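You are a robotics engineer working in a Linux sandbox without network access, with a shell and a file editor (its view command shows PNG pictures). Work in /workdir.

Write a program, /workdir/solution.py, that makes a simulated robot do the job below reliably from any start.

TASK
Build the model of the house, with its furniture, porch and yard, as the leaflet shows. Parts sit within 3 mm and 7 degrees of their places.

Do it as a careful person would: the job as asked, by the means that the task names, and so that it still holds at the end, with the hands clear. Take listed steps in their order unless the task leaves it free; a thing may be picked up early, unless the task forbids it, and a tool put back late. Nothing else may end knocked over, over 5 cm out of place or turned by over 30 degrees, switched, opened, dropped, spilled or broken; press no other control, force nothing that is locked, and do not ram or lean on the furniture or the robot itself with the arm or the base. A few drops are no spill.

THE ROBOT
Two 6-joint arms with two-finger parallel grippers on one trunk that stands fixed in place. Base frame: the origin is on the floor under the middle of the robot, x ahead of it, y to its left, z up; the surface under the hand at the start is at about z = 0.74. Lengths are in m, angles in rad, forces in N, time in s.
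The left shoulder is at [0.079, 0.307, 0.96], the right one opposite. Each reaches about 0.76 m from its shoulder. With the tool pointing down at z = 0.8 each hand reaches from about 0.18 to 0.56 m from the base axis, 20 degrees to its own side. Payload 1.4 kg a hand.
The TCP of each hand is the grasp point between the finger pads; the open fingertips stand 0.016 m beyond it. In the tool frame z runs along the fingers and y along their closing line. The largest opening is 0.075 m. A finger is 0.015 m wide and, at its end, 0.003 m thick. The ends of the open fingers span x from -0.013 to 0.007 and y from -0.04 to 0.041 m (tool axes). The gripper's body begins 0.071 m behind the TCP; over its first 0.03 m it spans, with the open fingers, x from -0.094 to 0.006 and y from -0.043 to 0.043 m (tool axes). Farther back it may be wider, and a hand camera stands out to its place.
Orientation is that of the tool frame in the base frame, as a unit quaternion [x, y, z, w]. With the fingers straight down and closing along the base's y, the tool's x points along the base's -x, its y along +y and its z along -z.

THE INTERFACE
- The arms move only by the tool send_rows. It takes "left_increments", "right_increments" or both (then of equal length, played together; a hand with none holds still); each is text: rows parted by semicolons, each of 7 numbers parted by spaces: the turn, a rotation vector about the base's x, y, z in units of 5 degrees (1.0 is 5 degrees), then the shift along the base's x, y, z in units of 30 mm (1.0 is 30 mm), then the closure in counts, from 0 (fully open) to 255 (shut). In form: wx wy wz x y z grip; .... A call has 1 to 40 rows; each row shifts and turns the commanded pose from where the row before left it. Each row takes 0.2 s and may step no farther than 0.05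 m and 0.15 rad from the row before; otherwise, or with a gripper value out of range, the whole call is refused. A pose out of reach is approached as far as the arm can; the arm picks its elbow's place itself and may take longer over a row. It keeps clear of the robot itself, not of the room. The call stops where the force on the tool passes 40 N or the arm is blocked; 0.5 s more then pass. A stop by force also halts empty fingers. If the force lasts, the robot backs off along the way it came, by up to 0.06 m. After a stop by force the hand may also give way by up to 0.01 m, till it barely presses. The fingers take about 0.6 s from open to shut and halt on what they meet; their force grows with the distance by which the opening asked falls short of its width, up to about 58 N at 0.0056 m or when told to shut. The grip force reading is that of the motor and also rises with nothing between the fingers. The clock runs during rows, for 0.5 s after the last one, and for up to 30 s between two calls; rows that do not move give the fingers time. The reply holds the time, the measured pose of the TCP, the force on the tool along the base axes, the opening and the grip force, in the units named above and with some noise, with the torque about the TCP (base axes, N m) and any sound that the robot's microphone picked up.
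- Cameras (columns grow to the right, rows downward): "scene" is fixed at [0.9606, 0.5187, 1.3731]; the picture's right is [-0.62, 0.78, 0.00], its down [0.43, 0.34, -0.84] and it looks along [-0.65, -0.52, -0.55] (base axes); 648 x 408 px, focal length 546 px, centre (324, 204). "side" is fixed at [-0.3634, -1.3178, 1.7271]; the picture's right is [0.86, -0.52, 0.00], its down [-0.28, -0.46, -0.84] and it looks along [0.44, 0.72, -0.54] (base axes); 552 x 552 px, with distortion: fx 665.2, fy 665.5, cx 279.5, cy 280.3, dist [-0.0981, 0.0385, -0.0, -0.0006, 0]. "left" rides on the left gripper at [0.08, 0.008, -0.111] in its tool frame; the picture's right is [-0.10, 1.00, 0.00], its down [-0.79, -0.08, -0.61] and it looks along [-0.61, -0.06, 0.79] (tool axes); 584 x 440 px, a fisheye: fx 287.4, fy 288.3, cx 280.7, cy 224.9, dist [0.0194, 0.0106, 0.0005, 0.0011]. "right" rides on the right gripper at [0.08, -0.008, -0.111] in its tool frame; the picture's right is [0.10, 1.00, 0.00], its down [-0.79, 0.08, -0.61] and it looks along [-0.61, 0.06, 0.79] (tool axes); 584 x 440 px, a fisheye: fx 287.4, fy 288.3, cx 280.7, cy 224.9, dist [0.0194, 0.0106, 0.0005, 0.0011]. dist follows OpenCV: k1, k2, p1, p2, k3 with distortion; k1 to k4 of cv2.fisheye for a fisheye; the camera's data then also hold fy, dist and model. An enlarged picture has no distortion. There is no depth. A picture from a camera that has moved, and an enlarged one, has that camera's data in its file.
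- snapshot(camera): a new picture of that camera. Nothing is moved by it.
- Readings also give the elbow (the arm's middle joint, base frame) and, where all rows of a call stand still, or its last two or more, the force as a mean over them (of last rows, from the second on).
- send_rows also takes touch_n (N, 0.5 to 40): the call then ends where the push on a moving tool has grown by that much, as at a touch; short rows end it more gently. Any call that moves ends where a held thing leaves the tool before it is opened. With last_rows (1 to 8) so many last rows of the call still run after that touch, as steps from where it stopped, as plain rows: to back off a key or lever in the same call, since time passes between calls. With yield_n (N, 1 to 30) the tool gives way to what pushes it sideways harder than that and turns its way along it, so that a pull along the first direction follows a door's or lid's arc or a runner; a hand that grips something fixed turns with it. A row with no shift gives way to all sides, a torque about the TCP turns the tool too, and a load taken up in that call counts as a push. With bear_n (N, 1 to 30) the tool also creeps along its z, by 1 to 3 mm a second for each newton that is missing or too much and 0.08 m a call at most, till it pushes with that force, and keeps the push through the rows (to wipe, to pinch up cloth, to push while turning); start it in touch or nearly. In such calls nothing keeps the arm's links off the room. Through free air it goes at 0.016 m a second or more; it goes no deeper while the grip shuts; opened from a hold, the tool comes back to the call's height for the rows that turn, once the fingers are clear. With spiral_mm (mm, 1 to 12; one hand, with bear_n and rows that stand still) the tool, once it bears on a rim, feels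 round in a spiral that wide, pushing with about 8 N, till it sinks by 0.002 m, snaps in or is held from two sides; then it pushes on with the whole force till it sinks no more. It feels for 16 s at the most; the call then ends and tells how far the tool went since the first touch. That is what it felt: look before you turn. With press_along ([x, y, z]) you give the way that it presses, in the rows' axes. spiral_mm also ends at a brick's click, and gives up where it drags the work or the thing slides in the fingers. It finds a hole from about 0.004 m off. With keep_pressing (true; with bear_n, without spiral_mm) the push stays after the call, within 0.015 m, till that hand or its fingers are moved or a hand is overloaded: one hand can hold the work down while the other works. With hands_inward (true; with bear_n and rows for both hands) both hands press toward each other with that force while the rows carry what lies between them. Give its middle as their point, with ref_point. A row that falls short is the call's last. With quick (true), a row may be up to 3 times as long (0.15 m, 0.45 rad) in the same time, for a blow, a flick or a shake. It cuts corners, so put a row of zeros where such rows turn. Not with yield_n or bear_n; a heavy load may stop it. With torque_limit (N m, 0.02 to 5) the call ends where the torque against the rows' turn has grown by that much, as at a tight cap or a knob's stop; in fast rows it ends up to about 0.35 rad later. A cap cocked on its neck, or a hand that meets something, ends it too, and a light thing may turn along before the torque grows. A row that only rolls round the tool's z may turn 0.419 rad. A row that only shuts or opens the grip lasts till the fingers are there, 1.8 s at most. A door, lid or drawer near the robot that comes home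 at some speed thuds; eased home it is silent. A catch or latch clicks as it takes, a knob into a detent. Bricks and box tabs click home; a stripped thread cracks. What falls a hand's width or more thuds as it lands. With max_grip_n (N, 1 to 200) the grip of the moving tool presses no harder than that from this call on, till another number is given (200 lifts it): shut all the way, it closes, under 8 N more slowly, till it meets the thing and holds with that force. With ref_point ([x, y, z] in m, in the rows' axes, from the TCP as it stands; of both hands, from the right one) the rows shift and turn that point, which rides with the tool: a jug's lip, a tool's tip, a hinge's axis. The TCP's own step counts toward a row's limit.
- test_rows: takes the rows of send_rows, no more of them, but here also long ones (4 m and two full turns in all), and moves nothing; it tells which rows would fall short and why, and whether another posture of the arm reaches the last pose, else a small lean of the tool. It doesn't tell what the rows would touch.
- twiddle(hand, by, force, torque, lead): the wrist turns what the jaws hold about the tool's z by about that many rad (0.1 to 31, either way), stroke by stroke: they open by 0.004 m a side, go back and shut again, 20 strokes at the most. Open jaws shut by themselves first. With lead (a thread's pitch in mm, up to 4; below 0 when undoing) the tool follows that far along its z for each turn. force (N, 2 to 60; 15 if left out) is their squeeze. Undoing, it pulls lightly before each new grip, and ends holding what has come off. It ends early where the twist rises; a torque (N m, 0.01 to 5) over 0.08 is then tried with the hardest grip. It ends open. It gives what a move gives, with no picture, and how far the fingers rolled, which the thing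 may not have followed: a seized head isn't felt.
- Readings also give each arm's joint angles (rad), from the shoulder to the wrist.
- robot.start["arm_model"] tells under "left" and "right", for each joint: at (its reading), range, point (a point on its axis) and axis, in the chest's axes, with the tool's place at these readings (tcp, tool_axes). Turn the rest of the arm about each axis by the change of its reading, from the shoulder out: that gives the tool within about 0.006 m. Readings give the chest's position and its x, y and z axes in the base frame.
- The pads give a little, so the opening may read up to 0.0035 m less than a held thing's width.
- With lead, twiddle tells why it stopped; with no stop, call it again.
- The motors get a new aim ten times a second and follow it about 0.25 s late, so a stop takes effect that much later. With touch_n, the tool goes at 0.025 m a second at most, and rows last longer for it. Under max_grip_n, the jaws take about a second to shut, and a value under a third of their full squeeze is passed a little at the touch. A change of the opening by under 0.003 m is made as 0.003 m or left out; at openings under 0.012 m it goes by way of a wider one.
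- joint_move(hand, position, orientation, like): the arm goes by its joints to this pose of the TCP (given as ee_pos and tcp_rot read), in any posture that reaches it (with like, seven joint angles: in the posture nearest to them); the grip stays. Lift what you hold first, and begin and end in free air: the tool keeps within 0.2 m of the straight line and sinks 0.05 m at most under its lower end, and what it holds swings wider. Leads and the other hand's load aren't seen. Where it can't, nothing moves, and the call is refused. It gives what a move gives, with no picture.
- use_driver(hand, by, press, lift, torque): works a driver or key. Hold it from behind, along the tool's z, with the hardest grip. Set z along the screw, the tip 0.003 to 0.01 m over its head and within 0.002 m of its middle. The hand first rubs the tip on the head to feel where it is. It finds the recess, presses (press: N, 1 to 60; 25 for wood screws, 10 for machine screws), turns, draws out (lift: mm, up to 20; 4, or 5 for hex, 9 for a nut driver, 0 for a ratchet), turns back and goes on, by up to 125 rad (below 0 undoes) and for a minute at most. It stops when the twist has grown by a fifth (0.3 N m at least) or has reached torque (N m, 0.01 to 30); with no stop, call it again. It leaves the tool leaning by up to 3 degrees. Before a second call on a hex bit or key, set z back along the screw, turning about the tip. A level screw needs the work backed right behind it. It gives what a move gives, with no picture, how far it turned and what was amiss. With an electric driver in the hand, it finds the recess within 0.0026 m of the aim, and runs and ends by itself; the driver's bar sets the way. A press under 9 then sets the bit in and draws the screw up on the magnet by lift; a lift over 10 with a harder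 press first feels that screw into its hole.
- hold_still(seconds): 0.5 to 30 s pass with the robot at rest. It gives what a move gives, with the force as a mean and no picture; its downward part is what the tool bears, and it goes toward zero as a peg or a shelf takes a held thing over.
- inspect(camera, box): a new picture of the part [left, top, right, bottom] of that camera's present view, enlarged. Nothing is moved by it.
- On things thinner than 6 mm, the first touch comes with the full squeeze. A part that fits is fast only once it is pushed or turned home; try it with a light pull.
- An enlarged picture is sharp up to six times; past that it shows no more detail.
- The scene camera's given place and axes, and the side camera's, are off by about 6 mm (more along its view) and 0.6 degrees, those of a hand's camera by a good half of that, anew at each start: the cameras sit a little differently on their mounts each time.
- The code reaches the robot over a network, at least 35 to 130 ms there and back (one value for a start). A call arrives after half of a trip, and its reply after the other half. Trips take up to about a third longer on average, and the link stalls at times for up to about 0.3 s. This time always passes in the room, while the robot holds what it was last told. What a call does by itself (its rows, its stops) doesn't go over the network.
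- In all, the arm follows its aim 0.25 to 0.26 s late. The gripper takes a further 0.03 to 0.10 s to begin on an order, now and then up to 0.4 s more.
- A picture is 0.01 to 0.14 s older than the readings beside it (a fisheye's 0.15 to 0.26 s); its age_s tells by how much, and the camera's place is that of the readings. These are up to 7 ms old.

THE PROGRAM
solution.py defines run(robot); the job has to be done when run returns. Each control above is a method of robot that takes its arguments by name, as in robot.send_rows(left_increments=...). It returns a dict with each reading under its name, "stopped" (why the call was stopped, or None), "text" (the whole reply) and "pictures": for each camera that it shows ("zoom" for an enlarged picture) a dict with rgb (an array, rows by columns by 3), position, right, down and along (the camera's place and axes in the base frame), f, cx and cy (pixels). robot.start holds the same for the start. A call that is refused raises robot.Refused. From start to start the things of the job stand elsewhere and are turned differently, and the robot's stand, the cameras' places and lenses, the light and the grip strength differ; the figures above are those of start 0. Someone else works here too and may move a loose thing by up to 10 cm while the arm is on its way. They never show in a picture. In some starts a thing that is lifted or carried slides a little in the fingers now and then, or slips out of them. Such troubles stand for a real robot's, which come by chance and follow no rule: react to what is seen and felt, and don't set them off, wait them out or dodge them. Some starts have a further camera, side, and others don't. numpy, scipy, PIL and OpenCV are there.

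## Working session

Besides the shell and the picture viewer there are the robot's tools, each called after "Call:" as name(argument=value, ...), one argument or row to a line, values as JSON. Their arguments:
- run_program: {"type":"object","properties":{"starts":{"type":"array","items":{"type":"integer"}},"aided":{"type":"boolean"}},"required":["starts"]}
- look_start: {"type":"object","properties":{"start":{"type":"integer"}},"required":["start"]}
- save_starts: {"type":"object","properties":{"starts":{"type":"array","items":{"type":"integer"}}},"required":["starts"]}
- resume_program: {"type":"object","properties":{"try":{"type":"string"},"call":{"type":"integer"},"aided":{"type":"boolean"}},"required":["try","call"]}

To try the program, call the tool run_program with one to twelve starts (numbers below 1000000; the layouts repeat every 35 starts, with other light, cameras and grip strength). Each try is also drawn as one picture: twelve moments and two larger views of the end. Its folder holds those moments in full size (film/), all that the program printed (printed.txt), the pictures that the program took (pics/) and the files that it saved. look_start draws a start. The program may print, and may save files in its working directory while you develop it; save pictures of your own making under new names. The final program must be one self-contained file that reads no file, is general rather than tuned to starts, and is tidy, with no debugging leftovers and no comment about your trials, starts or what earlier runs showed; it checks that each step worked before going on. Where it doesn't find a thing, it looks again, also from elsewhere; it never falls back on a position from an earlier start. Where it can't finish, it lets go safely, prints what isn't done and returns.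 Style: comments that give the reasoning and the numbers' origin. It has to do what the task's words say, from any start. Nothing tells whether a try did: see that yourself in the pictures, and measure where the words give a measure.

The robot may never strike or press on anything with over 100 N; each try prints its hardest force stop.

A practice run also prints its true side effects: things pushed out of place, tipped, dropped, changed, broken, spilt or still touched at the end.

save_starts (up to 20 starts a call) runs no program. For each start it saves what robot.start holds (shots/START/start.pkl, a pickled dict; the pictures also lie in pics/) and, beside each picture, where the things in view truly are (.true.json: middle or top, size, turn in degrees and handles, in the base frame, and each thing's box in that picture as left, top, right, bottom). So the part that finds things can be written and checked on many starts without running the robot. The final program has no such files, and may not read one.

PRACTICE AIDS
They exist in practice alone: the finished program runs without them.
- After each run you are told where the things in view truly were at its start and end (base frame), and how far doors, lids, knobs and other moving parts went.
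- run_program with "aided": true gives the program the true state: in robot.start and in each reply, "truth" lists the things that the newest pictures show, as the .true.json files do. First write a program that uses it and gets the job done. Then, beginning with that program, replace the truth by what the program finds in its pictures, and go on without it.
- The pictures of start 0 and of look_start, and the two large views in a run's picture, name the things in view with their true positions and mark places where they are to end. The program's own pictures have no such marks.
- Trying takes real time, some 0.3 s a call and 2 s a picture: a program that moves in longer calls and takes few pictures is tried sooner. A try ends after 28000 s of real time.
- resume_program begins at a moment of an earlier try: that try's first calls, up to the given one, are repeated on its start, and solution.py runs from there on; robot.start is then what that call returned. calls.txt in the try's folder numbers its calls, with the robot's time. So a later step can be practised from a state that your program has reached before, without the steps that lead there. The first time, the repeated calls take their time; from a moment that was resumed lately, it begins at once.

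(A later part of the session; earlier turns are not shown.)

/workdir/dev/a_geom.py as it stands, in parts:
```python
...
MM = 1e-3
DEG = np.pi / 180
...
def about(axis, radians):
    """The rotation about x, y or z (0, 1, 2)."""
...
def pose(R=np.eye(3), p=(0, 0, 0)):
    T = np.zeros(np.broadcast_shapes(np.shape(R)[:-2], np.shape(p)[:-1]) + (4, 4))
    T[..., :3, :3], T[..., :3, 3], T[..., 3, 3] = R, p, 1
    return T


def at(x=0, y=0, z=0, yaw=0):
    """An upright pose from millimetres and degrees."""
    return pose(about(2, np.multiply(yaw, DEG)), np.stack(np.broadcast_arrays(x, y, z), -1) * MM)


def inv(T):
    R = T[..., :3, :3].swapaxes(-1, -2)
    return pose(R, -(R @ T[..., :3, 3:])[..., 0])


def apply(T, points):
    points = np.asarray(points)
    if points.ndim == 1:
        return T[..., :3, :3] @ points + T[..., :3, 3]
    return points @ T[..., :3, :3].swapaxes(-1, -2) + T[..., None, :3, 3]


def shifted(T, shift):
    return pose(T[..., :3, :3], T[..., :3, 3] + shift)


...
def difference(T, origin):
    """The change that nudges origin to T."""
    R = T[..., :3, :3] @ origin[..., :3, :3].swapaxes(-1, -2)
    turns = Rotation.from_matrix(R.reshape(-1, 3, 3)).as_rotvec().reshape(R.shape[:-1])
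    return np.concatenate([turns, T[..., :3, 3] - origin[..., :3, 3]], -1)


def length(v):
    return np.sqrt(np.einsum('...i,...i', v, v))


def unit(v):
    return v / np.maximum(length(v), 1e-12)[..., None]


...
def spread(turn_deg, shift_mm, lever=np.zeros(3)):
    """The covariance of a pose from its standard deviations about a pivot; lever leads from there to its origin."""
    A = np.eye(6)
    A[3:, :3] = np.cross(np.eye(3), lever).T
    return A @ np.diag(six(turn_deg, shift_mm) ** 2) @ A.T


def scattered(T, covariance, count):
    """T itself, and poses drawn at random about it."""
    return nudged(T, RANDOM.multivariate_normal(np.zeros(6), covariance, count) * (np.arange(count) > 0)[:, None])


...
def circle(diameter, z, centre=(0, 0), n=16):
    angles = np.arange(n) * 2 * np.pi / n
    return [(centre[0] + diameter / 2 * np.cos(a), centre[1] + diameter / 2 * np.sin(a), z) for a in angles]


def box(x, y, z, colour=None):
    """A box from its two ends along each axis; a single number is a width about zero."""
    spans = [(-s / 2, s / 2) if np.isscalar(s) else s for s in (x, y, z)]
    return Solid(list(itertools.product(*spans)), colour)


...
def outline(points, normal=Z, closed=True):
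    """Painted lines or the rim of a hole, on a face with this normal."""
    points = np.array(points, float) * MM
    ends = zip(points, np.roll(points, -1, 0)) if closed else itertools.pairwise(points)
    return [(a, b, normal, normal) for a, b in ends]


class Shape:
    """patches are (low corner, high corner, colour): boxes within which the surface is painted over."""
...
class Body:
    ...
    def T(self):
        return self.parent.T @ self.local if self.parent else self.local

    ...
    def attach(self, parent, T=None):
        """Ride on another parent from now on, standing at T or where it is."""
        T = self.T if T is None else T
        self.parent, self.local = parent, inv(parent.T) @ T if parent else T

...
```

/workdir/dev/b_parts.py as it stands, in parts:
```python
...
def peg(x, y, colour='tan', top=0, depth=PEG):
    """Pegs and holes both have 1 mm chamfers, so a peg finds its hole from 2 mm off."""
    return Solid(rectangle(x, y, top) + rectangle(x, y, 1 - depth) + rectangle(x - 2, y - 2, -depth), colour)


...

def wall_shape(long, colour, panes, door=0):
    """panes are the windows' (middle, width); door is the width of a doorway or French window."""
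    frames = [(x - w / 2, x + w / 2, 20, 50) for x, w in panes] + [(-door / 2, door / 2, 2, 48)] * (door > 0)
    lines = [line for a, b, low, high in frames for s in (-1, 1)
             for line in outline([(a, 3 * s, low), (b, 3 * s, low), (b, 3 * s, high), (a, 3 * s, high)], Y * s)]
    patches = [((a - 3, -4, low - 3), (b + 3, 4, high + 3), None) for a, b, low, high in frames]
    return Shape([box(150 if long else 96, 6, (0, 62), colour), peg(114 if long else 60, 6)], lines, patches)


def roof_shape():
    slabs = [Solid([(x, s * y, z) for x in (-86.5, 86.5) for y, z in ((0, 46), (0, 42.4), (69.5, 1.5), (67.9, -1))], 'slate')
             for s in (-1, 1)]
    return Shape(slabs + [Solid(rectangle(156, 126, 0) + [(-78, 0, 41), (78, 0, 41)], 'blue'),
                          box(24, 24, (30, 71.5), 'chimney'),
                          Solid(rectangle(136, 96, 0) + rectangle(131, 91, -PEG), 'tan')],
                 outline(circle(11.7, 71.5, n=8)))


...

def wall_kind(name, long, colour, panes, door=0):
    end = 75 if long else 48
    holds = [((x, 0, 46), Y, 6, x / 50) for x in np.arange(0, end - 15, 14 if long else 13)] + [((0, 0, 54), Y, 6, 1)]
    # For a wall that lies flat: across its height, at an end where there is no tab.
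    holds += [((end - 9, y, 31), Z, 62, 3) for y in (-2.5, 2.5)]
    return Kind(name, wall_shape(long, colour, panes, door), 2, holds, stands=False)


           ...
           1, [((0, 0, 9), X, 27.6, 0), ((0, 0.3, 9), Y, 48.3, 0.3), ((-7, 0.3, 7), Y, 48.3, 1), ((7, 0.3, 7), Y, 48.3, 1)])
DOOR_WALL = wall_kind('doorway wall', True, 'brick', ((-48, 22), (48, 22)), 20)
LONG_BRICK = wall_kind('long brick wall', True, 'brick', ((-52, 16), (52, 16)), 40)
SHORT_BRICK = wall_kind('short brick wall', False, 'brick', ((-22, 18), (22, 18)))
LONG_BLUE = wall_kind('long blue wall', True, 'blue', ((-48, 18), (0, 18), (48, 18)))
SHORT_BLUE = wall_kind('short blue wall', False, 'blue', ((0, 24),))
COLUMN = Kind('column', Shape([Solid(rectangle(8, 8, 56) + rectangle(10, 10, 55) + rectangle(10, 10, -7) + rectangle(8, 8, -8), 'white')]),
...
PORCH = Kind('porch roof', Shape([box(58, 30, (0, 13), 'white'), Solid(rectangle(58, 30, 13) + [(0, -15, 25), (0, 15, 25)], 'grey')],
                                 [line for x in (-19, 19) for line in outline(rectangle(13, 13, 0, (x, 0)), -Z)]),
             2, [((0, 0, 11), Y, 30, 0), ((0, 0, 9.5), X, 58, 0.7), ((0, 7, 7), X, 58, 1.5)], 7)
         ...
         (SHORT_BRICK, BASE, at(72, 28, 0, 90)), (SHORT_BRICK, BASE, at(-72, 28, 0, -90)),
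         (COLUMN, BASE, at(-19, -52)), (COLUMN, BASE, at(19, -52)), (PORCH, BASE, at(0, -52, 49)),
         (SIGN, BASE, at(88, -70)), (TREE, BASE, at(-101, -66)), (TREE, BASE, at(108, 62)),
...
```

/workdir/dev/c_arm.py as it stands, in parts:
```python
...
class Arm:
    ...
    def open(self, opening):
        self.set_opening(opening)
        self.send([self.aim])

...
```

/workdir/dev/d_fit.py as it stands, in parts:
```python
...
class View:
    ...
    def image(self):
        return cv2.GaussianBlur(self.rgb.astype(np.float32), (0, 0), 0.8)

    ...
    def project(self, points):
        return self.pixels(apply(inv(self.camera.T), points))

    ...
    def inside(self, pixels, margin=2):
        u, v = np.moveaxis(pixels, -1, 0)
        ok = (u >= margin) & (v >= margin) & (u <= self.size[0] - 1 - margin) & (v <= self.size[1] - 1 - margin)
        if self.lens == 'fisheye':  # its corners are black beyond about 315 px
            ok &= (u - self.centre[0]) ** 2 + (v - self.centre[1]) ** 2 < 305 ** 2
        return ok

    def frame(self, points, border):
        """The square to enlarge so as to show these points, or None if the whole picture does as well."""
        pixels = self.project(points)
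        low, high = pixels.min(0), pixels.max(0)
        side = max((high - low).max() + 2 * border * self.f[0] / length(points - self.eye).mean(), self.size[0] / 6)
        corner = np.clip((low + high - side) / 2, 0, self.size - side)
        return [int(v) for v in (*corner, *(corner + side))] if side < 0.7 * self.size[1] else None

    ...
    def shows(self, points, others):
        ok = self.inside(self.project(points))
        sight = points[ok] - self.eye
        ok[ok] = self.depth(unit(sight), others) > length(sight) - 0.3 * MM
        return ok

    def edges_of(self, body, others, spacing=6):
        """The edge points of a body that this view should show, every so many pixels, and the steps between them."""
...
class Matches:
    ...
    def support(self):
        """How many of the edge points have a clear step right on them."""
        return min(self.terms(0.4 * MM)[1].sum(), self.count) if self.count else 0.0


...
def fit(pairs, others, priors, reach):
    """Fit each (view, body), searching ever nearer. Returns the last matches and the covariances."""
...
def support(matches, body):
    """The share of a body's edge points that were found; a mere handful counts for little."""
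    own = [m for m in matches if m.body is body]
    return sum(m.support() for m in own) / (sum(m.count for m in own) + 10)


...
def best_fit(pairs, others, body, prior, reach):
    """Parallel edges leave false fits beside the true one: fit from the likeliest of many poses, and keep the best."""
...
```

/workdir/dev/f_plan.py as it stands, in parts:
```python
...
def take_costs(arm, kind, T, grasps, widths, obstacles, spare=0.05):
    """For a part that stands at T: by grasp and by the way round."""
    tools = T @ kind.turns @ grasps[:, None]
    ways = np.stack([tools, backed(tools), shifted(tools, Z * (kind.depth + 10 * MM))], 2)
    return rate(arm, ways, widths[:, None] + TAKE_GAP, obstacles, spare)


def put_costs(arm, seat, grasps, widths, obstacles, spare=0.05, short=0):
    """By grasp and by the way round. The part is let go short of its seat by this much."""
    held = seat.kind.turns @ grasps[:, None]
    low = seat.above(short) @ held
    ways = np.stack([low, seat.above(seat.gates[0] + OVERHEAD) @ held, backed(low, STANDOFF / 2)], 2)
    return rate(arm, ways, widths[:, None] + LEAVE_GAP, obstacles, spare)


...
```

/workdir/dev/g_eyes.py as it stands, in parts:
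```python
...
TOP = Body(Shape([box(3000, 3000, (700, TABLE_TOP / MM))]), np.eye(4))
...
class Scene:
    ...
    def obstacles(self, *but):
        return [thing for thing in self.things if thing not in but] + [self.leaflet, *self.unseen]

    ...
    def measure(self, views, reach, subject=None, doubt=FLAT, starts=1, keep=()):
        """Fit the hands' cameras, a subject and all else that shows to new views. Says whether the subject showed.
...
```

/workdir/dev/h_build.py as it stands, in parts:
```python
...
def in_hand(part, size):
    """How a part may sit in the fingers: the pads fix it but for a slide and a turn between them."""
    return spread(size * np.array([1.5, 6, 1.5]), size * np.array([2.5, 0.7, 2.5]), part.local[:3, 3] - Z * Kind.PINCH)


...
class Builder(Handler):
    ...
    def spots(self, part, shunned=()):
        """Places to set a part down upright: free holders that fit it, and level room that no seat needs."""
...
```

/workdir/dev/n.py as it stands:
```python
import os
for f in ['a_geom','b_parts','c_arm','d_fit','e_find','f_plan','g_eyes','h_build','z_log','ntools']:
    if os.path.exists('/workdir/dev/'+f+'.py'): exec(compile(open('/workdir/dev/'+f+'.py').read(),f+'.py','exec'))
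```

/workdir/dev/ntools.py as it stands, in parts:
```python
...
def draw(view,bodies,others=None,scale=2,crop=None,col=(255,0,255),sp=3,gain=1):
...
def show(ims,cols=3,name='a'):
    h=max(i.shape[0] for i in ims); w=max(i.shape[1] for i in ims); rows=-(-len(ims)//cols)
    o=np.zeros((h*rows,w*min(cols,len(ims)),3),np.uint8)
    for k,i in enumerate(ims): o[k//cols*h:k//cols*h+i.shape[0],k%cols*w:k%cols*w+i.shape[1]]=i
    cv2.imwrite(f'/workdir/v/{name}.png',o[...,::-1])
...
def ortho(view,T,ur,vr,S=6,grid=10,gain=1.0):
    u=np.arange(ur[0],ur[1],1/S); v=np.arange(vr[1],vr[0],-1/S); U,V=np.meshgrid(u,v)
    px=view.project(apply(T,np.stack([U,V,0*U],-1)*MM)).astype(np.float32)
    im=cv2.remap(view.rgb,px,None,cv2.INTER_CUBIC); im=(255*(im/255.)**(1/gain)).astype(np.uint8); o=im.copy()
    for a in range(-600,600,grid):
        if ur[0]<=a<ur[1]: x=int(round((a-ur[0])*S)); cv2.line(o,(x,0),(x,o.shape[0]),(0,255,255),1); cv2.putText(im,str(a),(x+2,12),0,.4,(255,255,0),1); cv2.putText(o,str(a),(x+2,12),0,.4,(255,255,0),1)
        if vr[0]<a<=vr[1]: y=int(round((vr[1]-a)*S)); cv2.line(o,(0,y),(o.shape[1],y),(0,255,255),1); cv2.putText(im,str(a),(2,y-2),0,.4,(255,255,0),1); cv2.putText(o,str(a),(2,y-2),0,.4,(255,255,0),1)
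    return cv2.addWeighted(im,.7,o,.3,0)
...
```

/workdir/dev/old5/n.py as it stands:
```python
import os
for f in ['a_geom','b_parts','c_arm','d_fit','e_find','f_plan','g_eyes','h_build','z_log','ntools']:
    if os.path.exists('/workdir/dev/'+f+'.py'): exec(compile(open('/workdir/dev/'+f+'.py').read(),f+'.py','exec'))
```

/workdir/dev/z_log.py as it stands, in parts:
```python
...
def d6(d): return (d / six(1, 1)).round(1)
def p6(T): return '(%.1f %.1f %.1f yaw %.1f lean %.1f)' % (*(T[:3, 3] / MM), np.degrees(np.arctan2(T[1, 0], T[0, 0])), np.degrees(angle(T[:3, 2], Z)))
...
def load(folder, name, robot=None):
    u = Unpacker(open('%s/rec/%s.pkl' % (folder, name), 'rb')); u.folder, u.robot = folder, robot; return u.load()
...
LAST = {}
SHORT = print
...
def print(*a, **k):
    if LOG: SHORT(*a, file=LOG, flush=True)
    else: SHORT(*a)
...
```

```bash
cd /workdir/dev; cat > bm2.py <<'E'
exec(open('n.py').read())
import io,contextlib
pick=pickle.load(open('bm_cases.pkl','rb')); R={}; part_=int(sys.argv[1])
for F,n,name,s0 in pick[part_::2]:
    sc,a=load(F,'m%03d'%n)
    if len(a)<3 or a[2] is None: continue
    part=a[2]; views=a[0]; held=part is sc.held
    def doubt(size): return in_hand(part,size) if held else spread((.8,.8,2),(2,2,.5),part.T[:3,3]-part.middle)*size**2
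    with contextlib.redirect_stdout(io.StringIO()): sc.measure(views,4*MM,part,doubt(1),9)
    true=LAST['s'].get(part,0); L0=part.local; own=[(v,part) for v in views]
    def dist(): return length(apply(part.local,part.shape.corners)-apply(L0,part.shape.corners)).max()
    RANDOM=np.random.default_rng(n); home=0; false=0; quick=0
    for s in scattered(L0,doubt(.4),5)[1:]:
        part.local=s; fit(own,sc.things,{part:(s,doubt(.5))},2*MM); quick+=dist()<1.2*MM
    for s in scattered(L0,doubt(1.5),4)[1:]:
        part.local=s; sup=best_fit(own,sc.things,part,(s,doubt(1.8)),14*MM)
        if dist()<1.5*MM or sup>true-.02: home+=1
        else: false=max(false,sup); SHORT(F[-10:],n,name,len(views),held,'%.2f %.2f'%(true,sup),d6(difference(part.local,L0)).round(1),d6(difference(s,L0)).round(1))
    # absent: 25 mm aside
    part.local=L0; T=part.T; part.attach(part.parent,shifted(T,unit(np.r_[RANDOM.normal(size=2),0])*.03)); s=part.local
    absent=best_fit(own,sc.things,part,(s,doubt(1)),12*MM)
    R.setdefault(name,[]).append((true,absent,quick/4,home/3))
for k,v in R.items():
    v=np.array(v); SHORT('%-10s true %.2f (min %.2f) absent %.2f (max %.2f) quick %.2f home %.2f'%(k,v[:,0].mean(),v[:,0].min(),v[:,1].mean(),v[:,1].max(),v[:,2].mean(),v[:,3].mean()))
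v=np.vstack(list(R.values())); SHORT('ALL',np.nanmean(v,0))
E
export OMP_NUM_THREADS=1; time (python3 bm2.py 0 2>&1 | grep -v Warn > /tmp/a.txt &  python3 bm2.py 1 2>&1 | grep -v Warn > /tmp/b.txt; wait); cat /tmp/a.txt /tmp/b.txt | sed 's/  */ /g'
```

```text
023_start0 69 long_bric 2 True 0.82 0.38 [-5.6 3.9 1.5 4.6 5.6 7.7] [-2.3 12.8 1.5 19.4 1.2 3.8]
023_start5 57 long_bric 2 True 0.77 0.42 [-0.2 10.3 -0.3 9.5 0.3 3.4] [ 3. 19.8 -0.6 9.6 -2.6 -8.1]
023_start9 69 short_bri 2 True 0.72 0.38 [-1.4 14. -2.4 9.2 2.2 1.9] [-2.2 12.8 1.7 19.9 1.2 2. ]
023_start9 97 column 2 True 0.59 0.55 [-0.8 -0.1 0.2 -1.4 -0. -7.4] [ 1.8 -3.3 2.7 -4.7 -2.2 -6. ]
023_start5 86 column 2 True 0.65 0.48 [ -1.6 -11.5 1. -14.8 1.3 3.5] [ 0.9 -8.3 -1.1 -15.5 -1.9 -1.7]
023_start0 184 bed 1 False 0.65 0.49 [-4.3 2. -0.3 0.7 -4.5 0.1] [-4. -1. 1.8 3.8 -4.2 -0.7]
sofa true 0.65 (min 0.61) absent 0.25 (max 0.29) quick 1.00 home 1.00
table true 0.72 (min 0.68) absent 0.29 (max 0.29) quick 1.00 home 1.00
doorway_w true 0.73 (min 0.72) absent 0.41 (max 0.51) quick 1.00 home 1.00
long_bric true 0.73 (min 0.59) absent 0.27 (max 0.31) quick 0.75 home 0.78
short_bri true 0.72 (min 0.69) absent 0.34 (max 0.47) quick 0.88 home 0.92
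column true 0.65 (min 0.59) absent 0.40 (max 0.47) quick 0.92 home 0.78
porch_roo true 0.65 (min 0.51) absent 0.27 (max 0.43) quick 1.00 home 1.00
sign true 0.76 (min 0.74) absent 0.24 (max 0.26) quick 1.00 home 1.00
tree true 0.70 (min 0.65) absent 0.20 (max 0.23) quick 1.00 home 1.00
upper_flo true 0.77 (min 0.75) absent 0.25 (max 0.28) quick 1.00 home 1.00
bed true 0.64 (min 0.52) absent 0.21 (max 0.27) quick 1.00 home 0.92
short_blu true 0.74 (min 0.74) absent 0.20 (max 0.37) quick 0.92 home 1.00
ALL [0.699 0.275 0.956 0.95 ]
023_start0 64 doorway_w 2 True 0.73 0.28 [ 1.6 8.4 -4. 11.1 2.9 7. ] [-0.1 23. -2.8 23.6 1.4 -1. ]
023_start0 64 doorway_w 2 True 0.73 0.69 [ 1.5 -0.7 0. -0.7 -1.6 -0.7] [ 0.4 12.9 3.2 12.9 -0.3 -3.2]
023_start5 52 doorway_w 2 True 0.76 0.33 [ 0.5 -10.5 0.6 -6.8 -0. 4.9] [ 0.4 -22.9 -0.1 -13.8 -2.1 3.9]
023_start0 85 short_bri 2 True 0.76 0.48 [ 1.8 8.8 0.1 6.8 -2. 1.5] [-0.1 22.9 4.2 17.2 0.9 -5.4]
023_start0 94 column 1 False 0.72 0.50 [-1. 0.3 3.3 -0.6 4. -4.9] [ 1.2 1.6 1.8 -9.5 3.1 -0.3]
023_start0 145 sign 2 True 0.61 0.50 [-0.3 -4.9 4.4 -0.3 -0.9 -4.6] [ 1.6 -14.4 4.5 -5.1 -2.3 3.4]
023_start0 145 sign 2 True 0.61 0.56 [-1.9 -1.2 0.4 -0.8 -0.2 -4.7] [ 0.7 -17.2 -1.2 -10.4 -0.4 -0.2]
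023_start5 98 short_blu 2 True 0.73 0.39 [ 1.2 7.9 1.1 5.4 -1.1 4.6] [ 1.5 22.7 -3.6 27. -2.5 1. ]
sofa true 0.62 (min 0.50) absent 0.26 (max 0.34) quick 0.67 home 1.00
table true 0.69 (min 0.66) absent 0.34 (max 0.41) quick 1.00 home 1.00
doorway_w true 0.74 (min 0.73) absent 0.36 (max 0.48) quick 1.00 home 0.67
long_bric true 0.74 (min 0.72) absent 0.24 (max 0.35) quick 1.00 home 1.00
short_bri true 0.76 (min 0.76) absent 0.28 (max 0.31) quick 0.83 home 0.89
column true 0.69 (min 0.65) absent 0.33 (max 0.38) quick 0.94 home 0.92
porch_roo true 0.72 (min 0.66) absent 0.41 (max 0.44) quick 1.00 home 1.00
sign true 0.70 (min 0.61) absent 0.31 (max 0.40) quick 1.00 home 0.83
tree true 0.71 (min 0.68) absent 0.23 (max 0.27) quick 1.00 home 1.00
upper_flo true 0.77 (min 0.77) absent 0.32 (max 0.47) quick 0.88 home 1.00
bed true 0.71 (min 0.67) absent 0.33 (max 0.41) quick 1.00 home 1.00
short_blu true 0.73 (min 0.73) absent 0.21 (max 0.23) quick 0.83 home 0.89
ALL [0.716 0.303 0.933 0.935]
real	0m57.124s
user	1m45.320s
sys	0m2.111s
```

```bash
cd /workdir/dev; cat > w4.py <<'E'
exec(open('n.py').read())
import io,contextlib
ims=[]
for F,n in (('023_start6',54),('023_start0',65),('023_start0',85),('023_start5',98)):
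    sc,a=load('/workdir/runs/'+F,'m%03d'%n); part=a[2]
    with contextlib.redirect_stdout(io.StringIO()): sc.measure(a[0],4*MM,part,in_hand(part,1),9)
    v=a[0][1]; s=np.sign(apply(inv(part.T),v.eye)[1])
    ims.append(ortho(v,part.T@frame(X,Z,(0,3*s,0)),(-78,78),(-9,64),S=5,gain=1.5))
show(ims,2)
E
python3 w4.py
```

```text
(no output)
```

View /workdir/v/a.png

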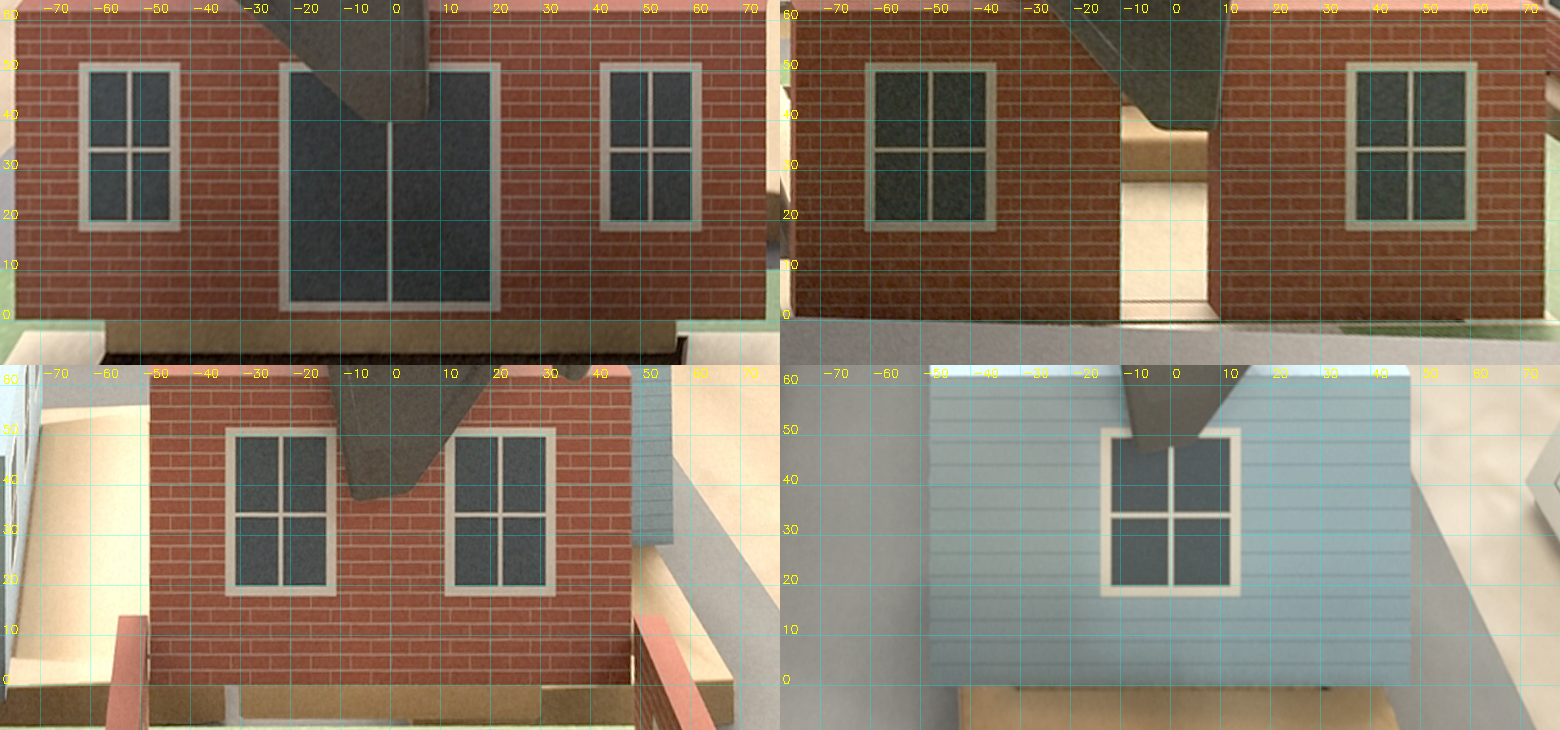

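```bash
cd /workdir/dev; cat ed.py; python3 - <<'E'
from ed import *
s=open('b_parts.py').read()
a=s.index("def wall_shape"); b=s.index("def roof_shape")
s=s[:a]+'''def wall_shape(long, colour, windows, door):
    """windows are the panes' (middle, width, sill), each in a frame of 2 mm; door is the width of a doorway."""
    openings = [(x - w / 2 - rim, x + w / 2 + rim, sill - rim, 49.7 + rim) for x, w, sill in windows for rim in (0, 1.9)]
    openings += [(-door / 2, door / 2, 2, 48)] * (door > 0)
    lines = [line for a, b, low, high in openings for s in (-1, 1)
             for line in outline([(a, 3 * s, low), (b, 3 * s, low), (b, 3 * s, high), (a, 3 * s, high)], Y * s)]
    patches = [((a - 1, -4, low - 1), (b + 1, 4, high + 1), None) for a, b, low, high in openings]
    return Shape([box(150 if long else 96, 6, (0, 62), colour), peg(114 if long else 60, 6)], lines, patches)


'''+s[b:]
s=s.replace("def wall_kind(name, long, colour, panes, door=0):","def wall_kind(name, long, colour, windows, door=0):").replace("wall_shape(long, colour, panes, door), 2","wall_shape(long, colour, windows, door), 2")
s=s.replace("((-48, 22), (48, 22)), 20)","((-48, 22, 20), (48, 22, 20)), 20)").replace("((-52, 16), (52, 16)), 40)","((-52, 16, 20), (0, 40, 3.7), (52, 16, 20)))")
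s=s.replace("((-22, 18), (22, 18)))","((-22, 18, 20), (22, 18, 20)))").replace("((-48, 18), (0, 18), (48, 18)))","((-48, 18, 20), (0, 18, 20), (48, 18, 20)))").replace("((0, 24),))","((0, 24, 20),))")
s=s.replace("at(0, -52, 49)","at(0, -52, 49.6)")
open('b_parts.py','w').write(s)
E
cat > w4.py <<'E'
exec(open('n.py').read())
import io,contextlib
pick=[c for c in pickle.load(open('bm_cases.pkl','rb')) if c[2][:4] in ('door','long','shor')]
for F,n,name,s0 in pick:
    sc,a=load(F,'m%03d'%n); part=a[2]; views=a[0]; held=part is sc.held
    if len(views)<2: continue
    def doubt(size): return in_hand(part,size) if held else spread((.8,.8,2),(2,2,.5),part.T[:3,3]-part.middle)*size**2
    with contextlib.redirect_stdout(io.StringIO()): sc.measure(views,4*MM,part,doubt(1),9)
    true=LAST['s'].get(part,0); L0=part.local; own=[(v,part) for v in views]
    def dist(): return length(apply(part.local,part.shape.corners)-apply(L0,part.shape.corners)).max()
    RANDOM=np.random.default_rng(n); false=0; quick=0
    for s in scattered(L0,doubt(.5),13)[1:]:
        part.local=s; m,_=fit(own,sc.things,{part:(s,doubt(.5))},2*MM); quick+=dist()<1.2*MM
        if dist()>1.5*MM: false=max(false,support(m,part))
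    print(F[-10:],n,name,'%.2f %.2f'%(true,false),quick,[round(float(np.median(x.density))/1000,1) for x in m])
E
python3 w4.py
```

```text
def sub(f,a,b,n=1):
    s=open(f).read(); assert s.count(a)>=1,(f,a); assert n==0 or s.count(a)==1,(f,a,s.count(a)); open(f,'w').write(s.replace(a,b))
def between(f,a,b,new):
    s=open(f).read(); i=s.index(a); j=s.index(b,i+1) if b else len(s); open(f,'w').write(s[:i]+new+s[j:])
023_start0 64 doorway_w 0.74 0.59 8 [1.8, 2.7]
023_start9 60 doorway_w 0.75 0.59 10 [1.8, 2.4]
023_start5 52 doorway_w 0.77 0.59 9 [1.8, 2.3]
023_start5 55 doorway_w 0.74 0.00 12 [2.1, 2.5]
023_start0 69 long_bric 0.70 0.62 7 [1.8, 2.4]
023_start0 72 long_bric 0.75 0.60 10 [1.9, 2.5]
023_start9 66 long_bric 0.74 0.62 5 [2.2, 2.5]
023_start5 57 long_bric 0.76 0.67 8 [2.0, 2.2]
023_start5 60 long_bric 0.75 0.00 11 [1.6, 2.5]
023_start0 85 short_bri 0.77 0.79 8 [3.2, 3.5]
023_start9 69 short_bri 0.74 0.53 8 [1.9, 2.4]
023_start9 80 short_bri 0.76 0.59 10 [2.0, 2.6]
023_start5 62 short_bri 0.74 0.71 7 [2.2, 2.5]
023_start5 72 short_bri 0.77 0.75 6 [1.8, 2.8]
023_start5 83 short_bri 0.74 0.73 9 [2.7, 3.4]
023_start5 95 short_blu 0.74 0.54 9 [2.7, 3.0]
023_start5 96 short_blu 0.74 0.60 10 [3.0, 3.1]
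023_start5 97 short_blu 0.75 0.00 12 [2.9, 3.1]
023_start5 98 short_blu 0.74 0.49 10 [3.1, 3.2]
023_start5 99 short_blu 0.74 0.00 12 [3.0, 3.2]
```

```bash
cd /workdir/dev; cat > w4.py <<'E'
exec(open('n.py').read())
import io,contextlib
ims=[]
for F,n in (('023_start0',85),('023_start5',72),('023_start5',83),('023_start5',62)):
    sc,a=load('/workdir/runs/'+F,'m%03d'%n); part=a[2]; views=a[0]; held=part is sc.held
    def doubt(size): return in_hand(part,size) if held else spread((.8,.8,2),(2,2,.5),part.T[:3,3]-part.middle)*size**2
    with contextlib.redirect_stdout(io.StringIO()): sc.measure(views,4*MM,part,doubt(1),9)
    true=LAST['s'].get(part,0); L0=part.local; own=[(v,part) for v in views]
    def dist(): return length(apply(part.local,part.shape.corners)-apply(L0,part.shape.corners)).max()
    RANDOM=np.random.default_rng(n); false=0; quick=0
    for s in scattered(L0,doubt(.5),13)[1:]:
        part.local=s; m,_=fit(own,sc.things,{part:(s,doubt(.5))},2*MM); quick+=dist()<1.2*MM
        if dist()>1.5*MM and support(m,part)>false: false=support(m,part); L1=part.local
    print(F,n,held,'%.2f %.2f'%(true,false),d6(difference(L1,L0)))
    if len(ims)<4:
      for v in views:
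        part.local=L0; im=draw(v,[part],sc.things,scale=1.2,sp=9,gain=1.3); part.local=L1
        P,_=v.edges_of(part,sc.things,9)
        for u in (v.project(apply(part.T,P))+.5)*1.2-.5: cv2.circle(im,tuple(np.round(u*16).astype(int)),11,(0,255,0),-1,cv2.LINE_AA,4)
        ims.append(im)
show(ims,2)
E
python3 w4.py
```

```text
023_start0 85 True 0.77 0.79 [ 1.76  0.03 -0.18 -0.04 -1.85 -1.  ]
023_start5 72 True 0.77 0.75 [-0.85 -0.4  -0.68 -0.53  0.86 -0.24]
023_start5 83 False 0.74 0.73 [-0.15 -2.49  0.34  2.66 -0.24  0.19]
023_start5 62 True 0.76 0.72 [ 1.18  0.4   0.56  0.58 -1.26  0.32]
```

View /workdir/v/a.png

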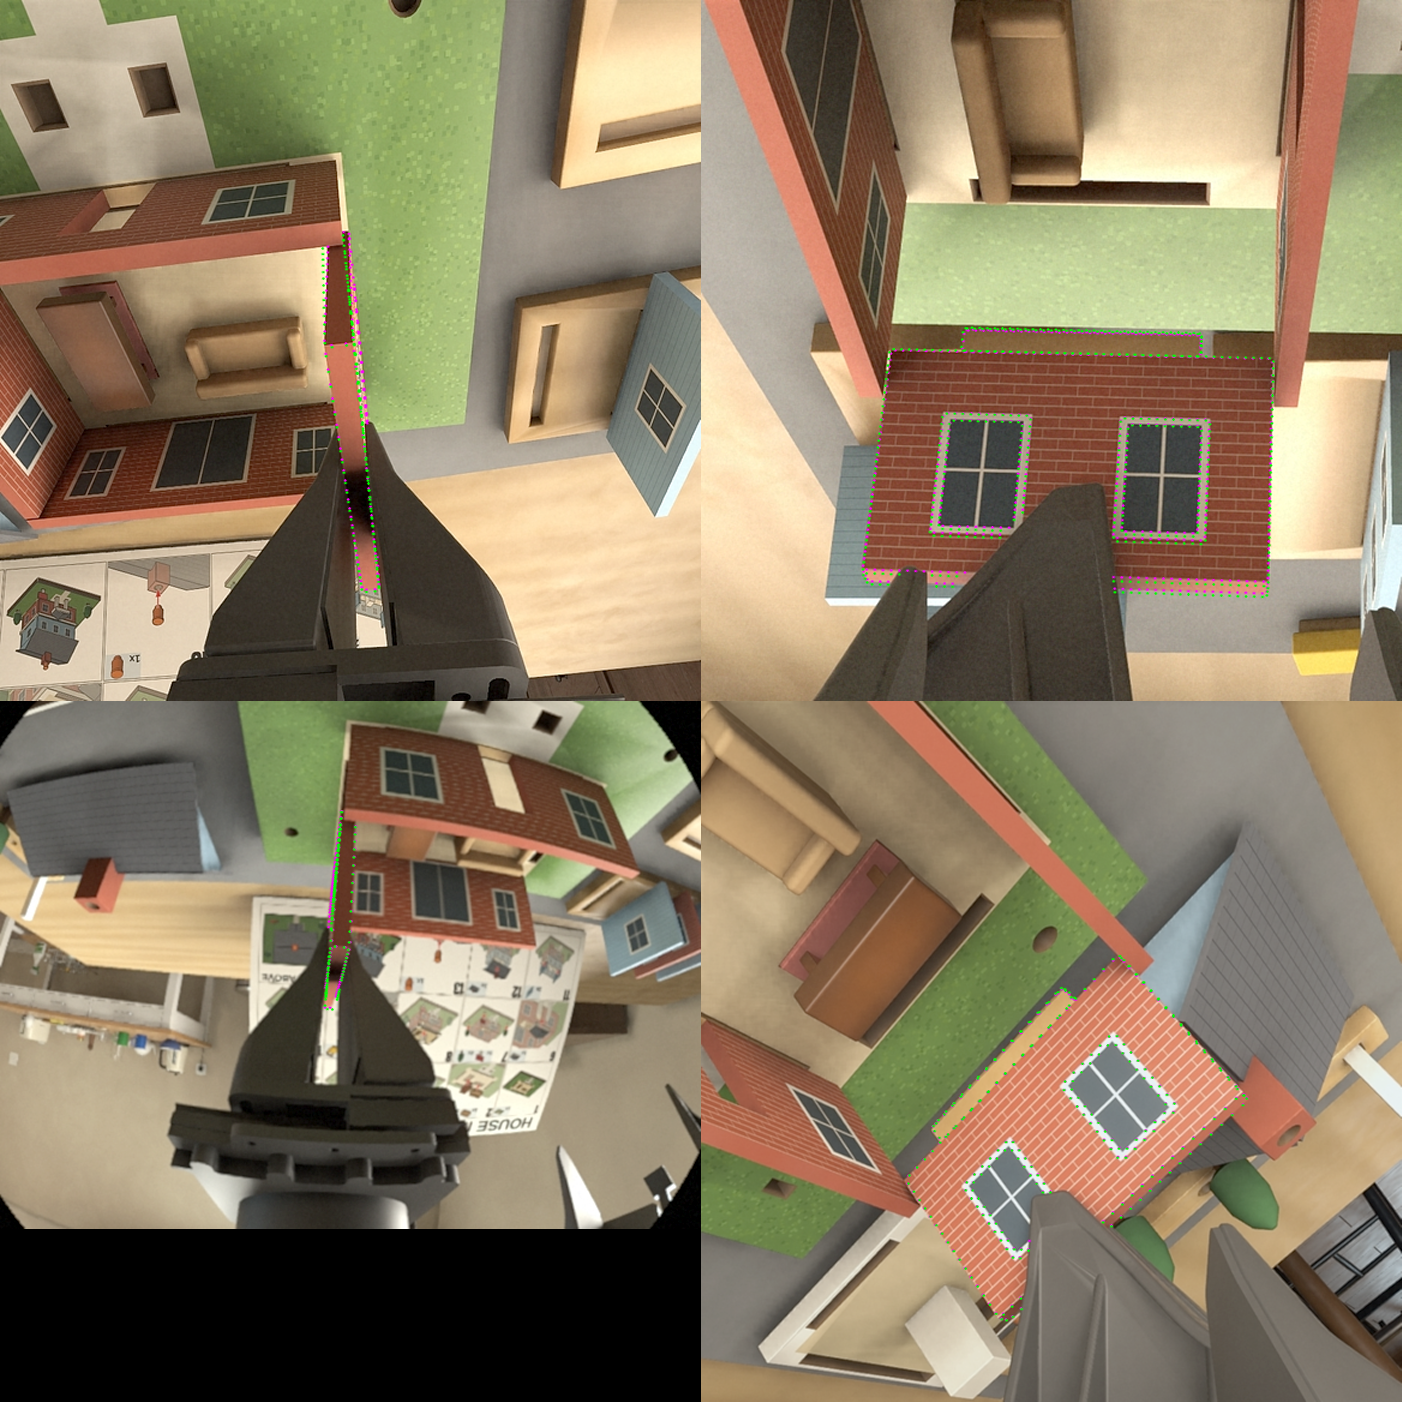

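```bash
cd /workdir/dev; ls ../runs/023_start5/rec | grep '^s04' | tr '\n' ' '; ./lg 023_start0 236 247 | cut -c1-150 | tail -12; ./lg 023_start0 1036 1042 | cut -c1-150 | tail -8;  cat > w4.py <<'E'
exec(open('n.py').read())
b=load('/workdir/runs/023_start5','s0447')
part=[p for p in b.parts if p.kind is PORCH][0]; seat=b.seats[8]
print(p6(part.T),'in tray',p6(inv(b.tray.T)@part.T),'seat',p6(seat.T))
g,w,c=PORCH.grasps
for name,obs in (('all',b.obstacles(part)),('noleaf',[o for o in b.obstacles(part) if o is not b.leaflet]),('none',[TOP])):
  for arm in b.arms:
    t=take_costs(arm,PORCH,part.T,g,w,obs,-.03).min(1); p=put_costs(arm,seat,g,w,obs).min(1)
    print(name,arm.name,np.isfinite(t).sum(),np.isfinite(p).sum(),np.isfinite(t+p).sum(),t.min(),(t+p).min())
E
python3 w4.py
```

```text
s0400.pkl s0412.pkl s0438.pkl s0443.pkl s0447.pkl s0451.pkl s0455.pkl s0459.pkl s0463.pkl s0467.pkl s0471.pkl s0475.pkl s0479.pkl s0483.pkl s0487.pkl s0491.pkl s0495.pkl s0499.pkl STEP c246 t520
 TAKE c246 left long_bric (326.8 184.3 761.4 yaw 90.4 lean 0.0) width 6.0 lean 10 [0 0 46]
TROUBLE c246 step 4 the right arm has no free way
STEP c246 t524
 TAKE c246 left long_bric (326.8 184.3 761.4 yaw 90.4 lean 0.0) width 6.0 lean 10 [0 0 46]
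TROUBLE c246 step 4 the right arm has no free way
STEP c246 t528
 TAKE c246 left long_bric (326.8 184.3 761.4 yaw 90.4 lean 0.0) width 6.0 lean 10 [0 0 46]
TROUBLE c246 step 4 the right arm has no free way
STEP c246 t532
 TAKE c246 left long_bric (326.8 184.3 761.4 yaw 90.4 lean 0.0) width 6.0 lean 10 [0 0 46]
   travel left 5 14.7s [0 0.2 0.2 -1.5 0.7 -1.2]
TROUBLE c1041 step 13 the right arm has no free way
STEP c1041 t1937
 PUT c1041 right upper_flo SPOT (232.6 -269.6 756.8 yaw -98.3 lean 0.0) lean 10
TROUBLE c1041 step 13 the right arm has no free way
STEP c1041 t1939
 PUT c1041 right upper_flo SPOT (235.5 -270.5 756.8 yaw 93.9 lean 0.0) lean 10
   travel right 3 23.1s [0.3 -2.3 0 8.7 -0.2 1.3]
   travel left 1 6.1s [0.6 0 0.1 -0.4 -3.6 -1.7]
(575.2 266.2 746.0 yaw 59.4 lean 18.6) in tray (209.7 371.6 -3.8 yaw 58.8 lean 18.7) seat (332.3 -108.5 820.1 yaw -89.0 lean 0.1)
all left 6 13 0 1.7261962237468906 inf
all right 0 20 0 inf inf
noleaf left 9 13 3 1.472183892844374 2.264956950942903
noleaf right 0 20 0 inf inf
none left 15 27 4 0.22530537104422116 1.0358726958229454
none right 0 47 0 inf inf
```

```bash
cd /workdir/dev; cat > w4.py <<'E'
exec(open('n.py').read())
b=load('/workdir/runs/023_start5','s0447')
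part=[p for p in b.parts if p.kind is PORCH][0]; seat=b.seats[8]
g,w,c=PORCH.grasps; arm=b.arms[0]; obs=b.obstacles(part)
t=take_costs(arm,PORCH,part.T,g,w,obs,-.03).min(1)
sp=b.spots(part); print(len(sp))
for i in np.flatnonzero(np.isfinite(t)):
    print('%.1f'%t[i],w[i],g[i][:3,2],apply(g[i],Z*.009)/MM,sum(np.isfinite(put_costs(arm,s,g[i:i+1],w[i:i+1],obs)).any() for s in sp[::4]))
ims=[]
for F in ('023_start5','023_start0','023_start6','023_start9'):
    sc,a=load('/workdir/runs/'+F,'find1')
    best=sorted(a[0],key=lambda v:-v.shows(apply(sc.leaflet.T,np.array([(250,y,z) for y in range(-330,311,40) for z in (0,100,200)])*MM),[]).sum())
    for v in best[:1]+[a[0][-1]]: ims.append(draw(v,[sc.leaflet],[],scale=.66,sp=4))
show(ims,4)
E
python3 w4.py
```

```text
67
1.7 0.058 [ 0.    -0.866 -0.5  ] [0.  0.  9.5] 0
1.7 0.058 [ 0.     0.866 -0.5  ] [ 0.  -0.   9.5] 0
3.7 0.058 [ 0.    -0.866 -0.5  ] [0. 7. 7.] 0
4.6 0.058 [ 0.    -0.766 -0.643] [0. 7. 7.] 0
2.6 0.058 [ 0.     0.866 -0.5  ] [0. 7. 7.] 0
3.8 0.058 [ 0.     0.766 -0.643] [0. 7. 7.] 0
```

View /workdir/v/a.png

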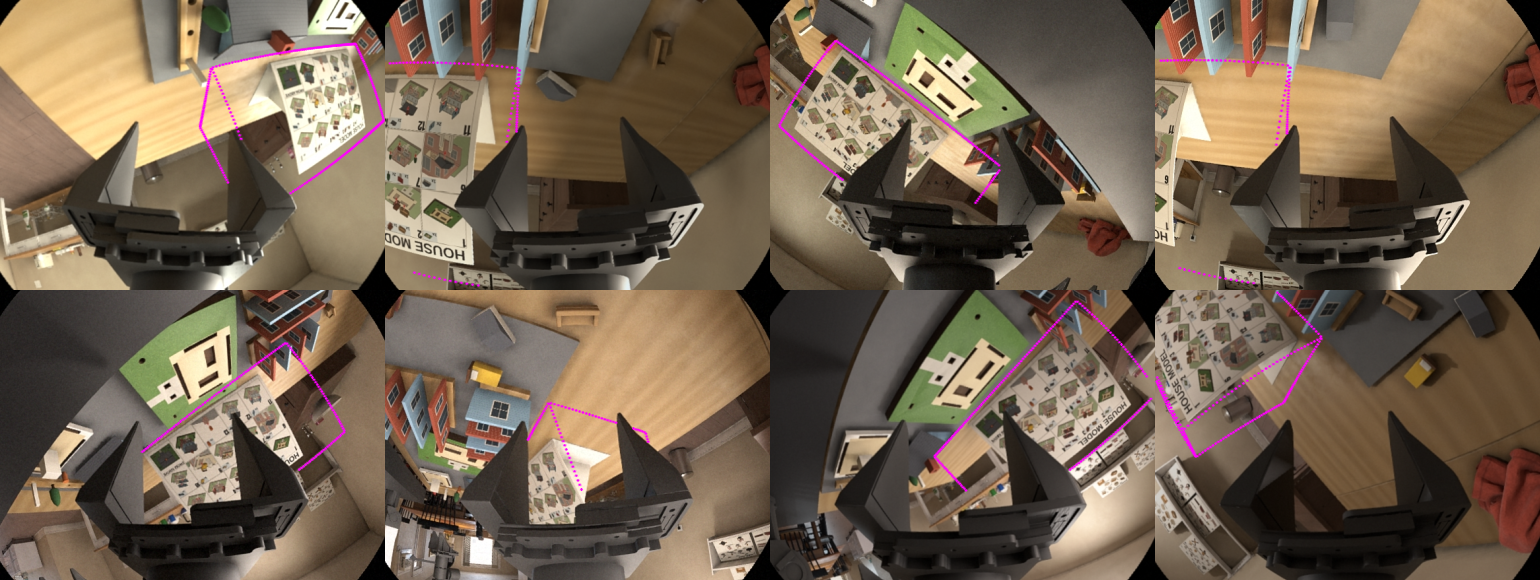

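```bash
cd /workdir/dev; cat > w4.py <<'E'
exec(open('n.py').read())
sc,a=load('/workdir/runs/023_start5','find1'); V=a[0]
# plane guess: leaning back by t from the foot at x0
def plane(x0,t): return sc.tray.T@frame(-Y,np.array([np.sin(t*DEG),0,np.cos(t*DEG)]),(x0,0,-9))
def cover(v,T): return v.shows(apply(T,np.array([(y,z,0) for y in range(-240,241,30) for z in range(0,270,30)])*MM),[]).reshape(17,9)
from scipy.optimize import minimize
def rect(v,T,S=.5):
    U,W=np.meshgrid(np.arange(-220,220,1/S),np.arange(250,10,-1/S)); P=apply(T,np.stack([U,W,0*U],-1)*MM)
    px=v.project(P).astype(np.float32); return cv2.remap(v.image.mean(2),px,None,cv2.INTER_LINEAR),v.inside(px)
T=plane(215,20); best=sorted(V,key=lambda v:-cover(v,T).sum())[:5]
masks=None
def cost(p):
    T=plane(p[0],p[1])@pose(about(1,p[2]*DEG)); R=[rect(v,T) for v in best]; c=0
    R=[(im-cv2.GaussianBlur(im,(0,0),5),m) for im,m in R]
    for (i,m),(j,n) in itertools.combinations(R,2):
        k=m&n; c+=(i[k]*j[k]).sum()/np.sqrt((i[k]**2).sum()*(j[k]**2).sum()+1)
    return -c
g=[(cost((x,t,y)),x,t,y) for x in range(195,250,5) for t in range(10,36,2) for y in (-4,-2,0,2,4)]; g.sort(); print(g[:3])
r=minimize(cost,g[0][1:],method='Nelder-Mead'); p=r.x; print(p,r.fun)
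T=plane(p[0],p[1])@pose(about(1,p[2]*DEG))
show([ortho(v,T,(-320,320),(-20,340),S=1.2,grid=50) for v in best[:4]],2)
E
python3 w4.py
```

```text
[(np.float32(-5.9532485), 215, 30, 0), (np.float32(-5.7500525), 220, 28, 0), (np.float32(-5.609054), 210, 32, 0)]
[214.278  29.63    0.   ] -6.094457626342773
```

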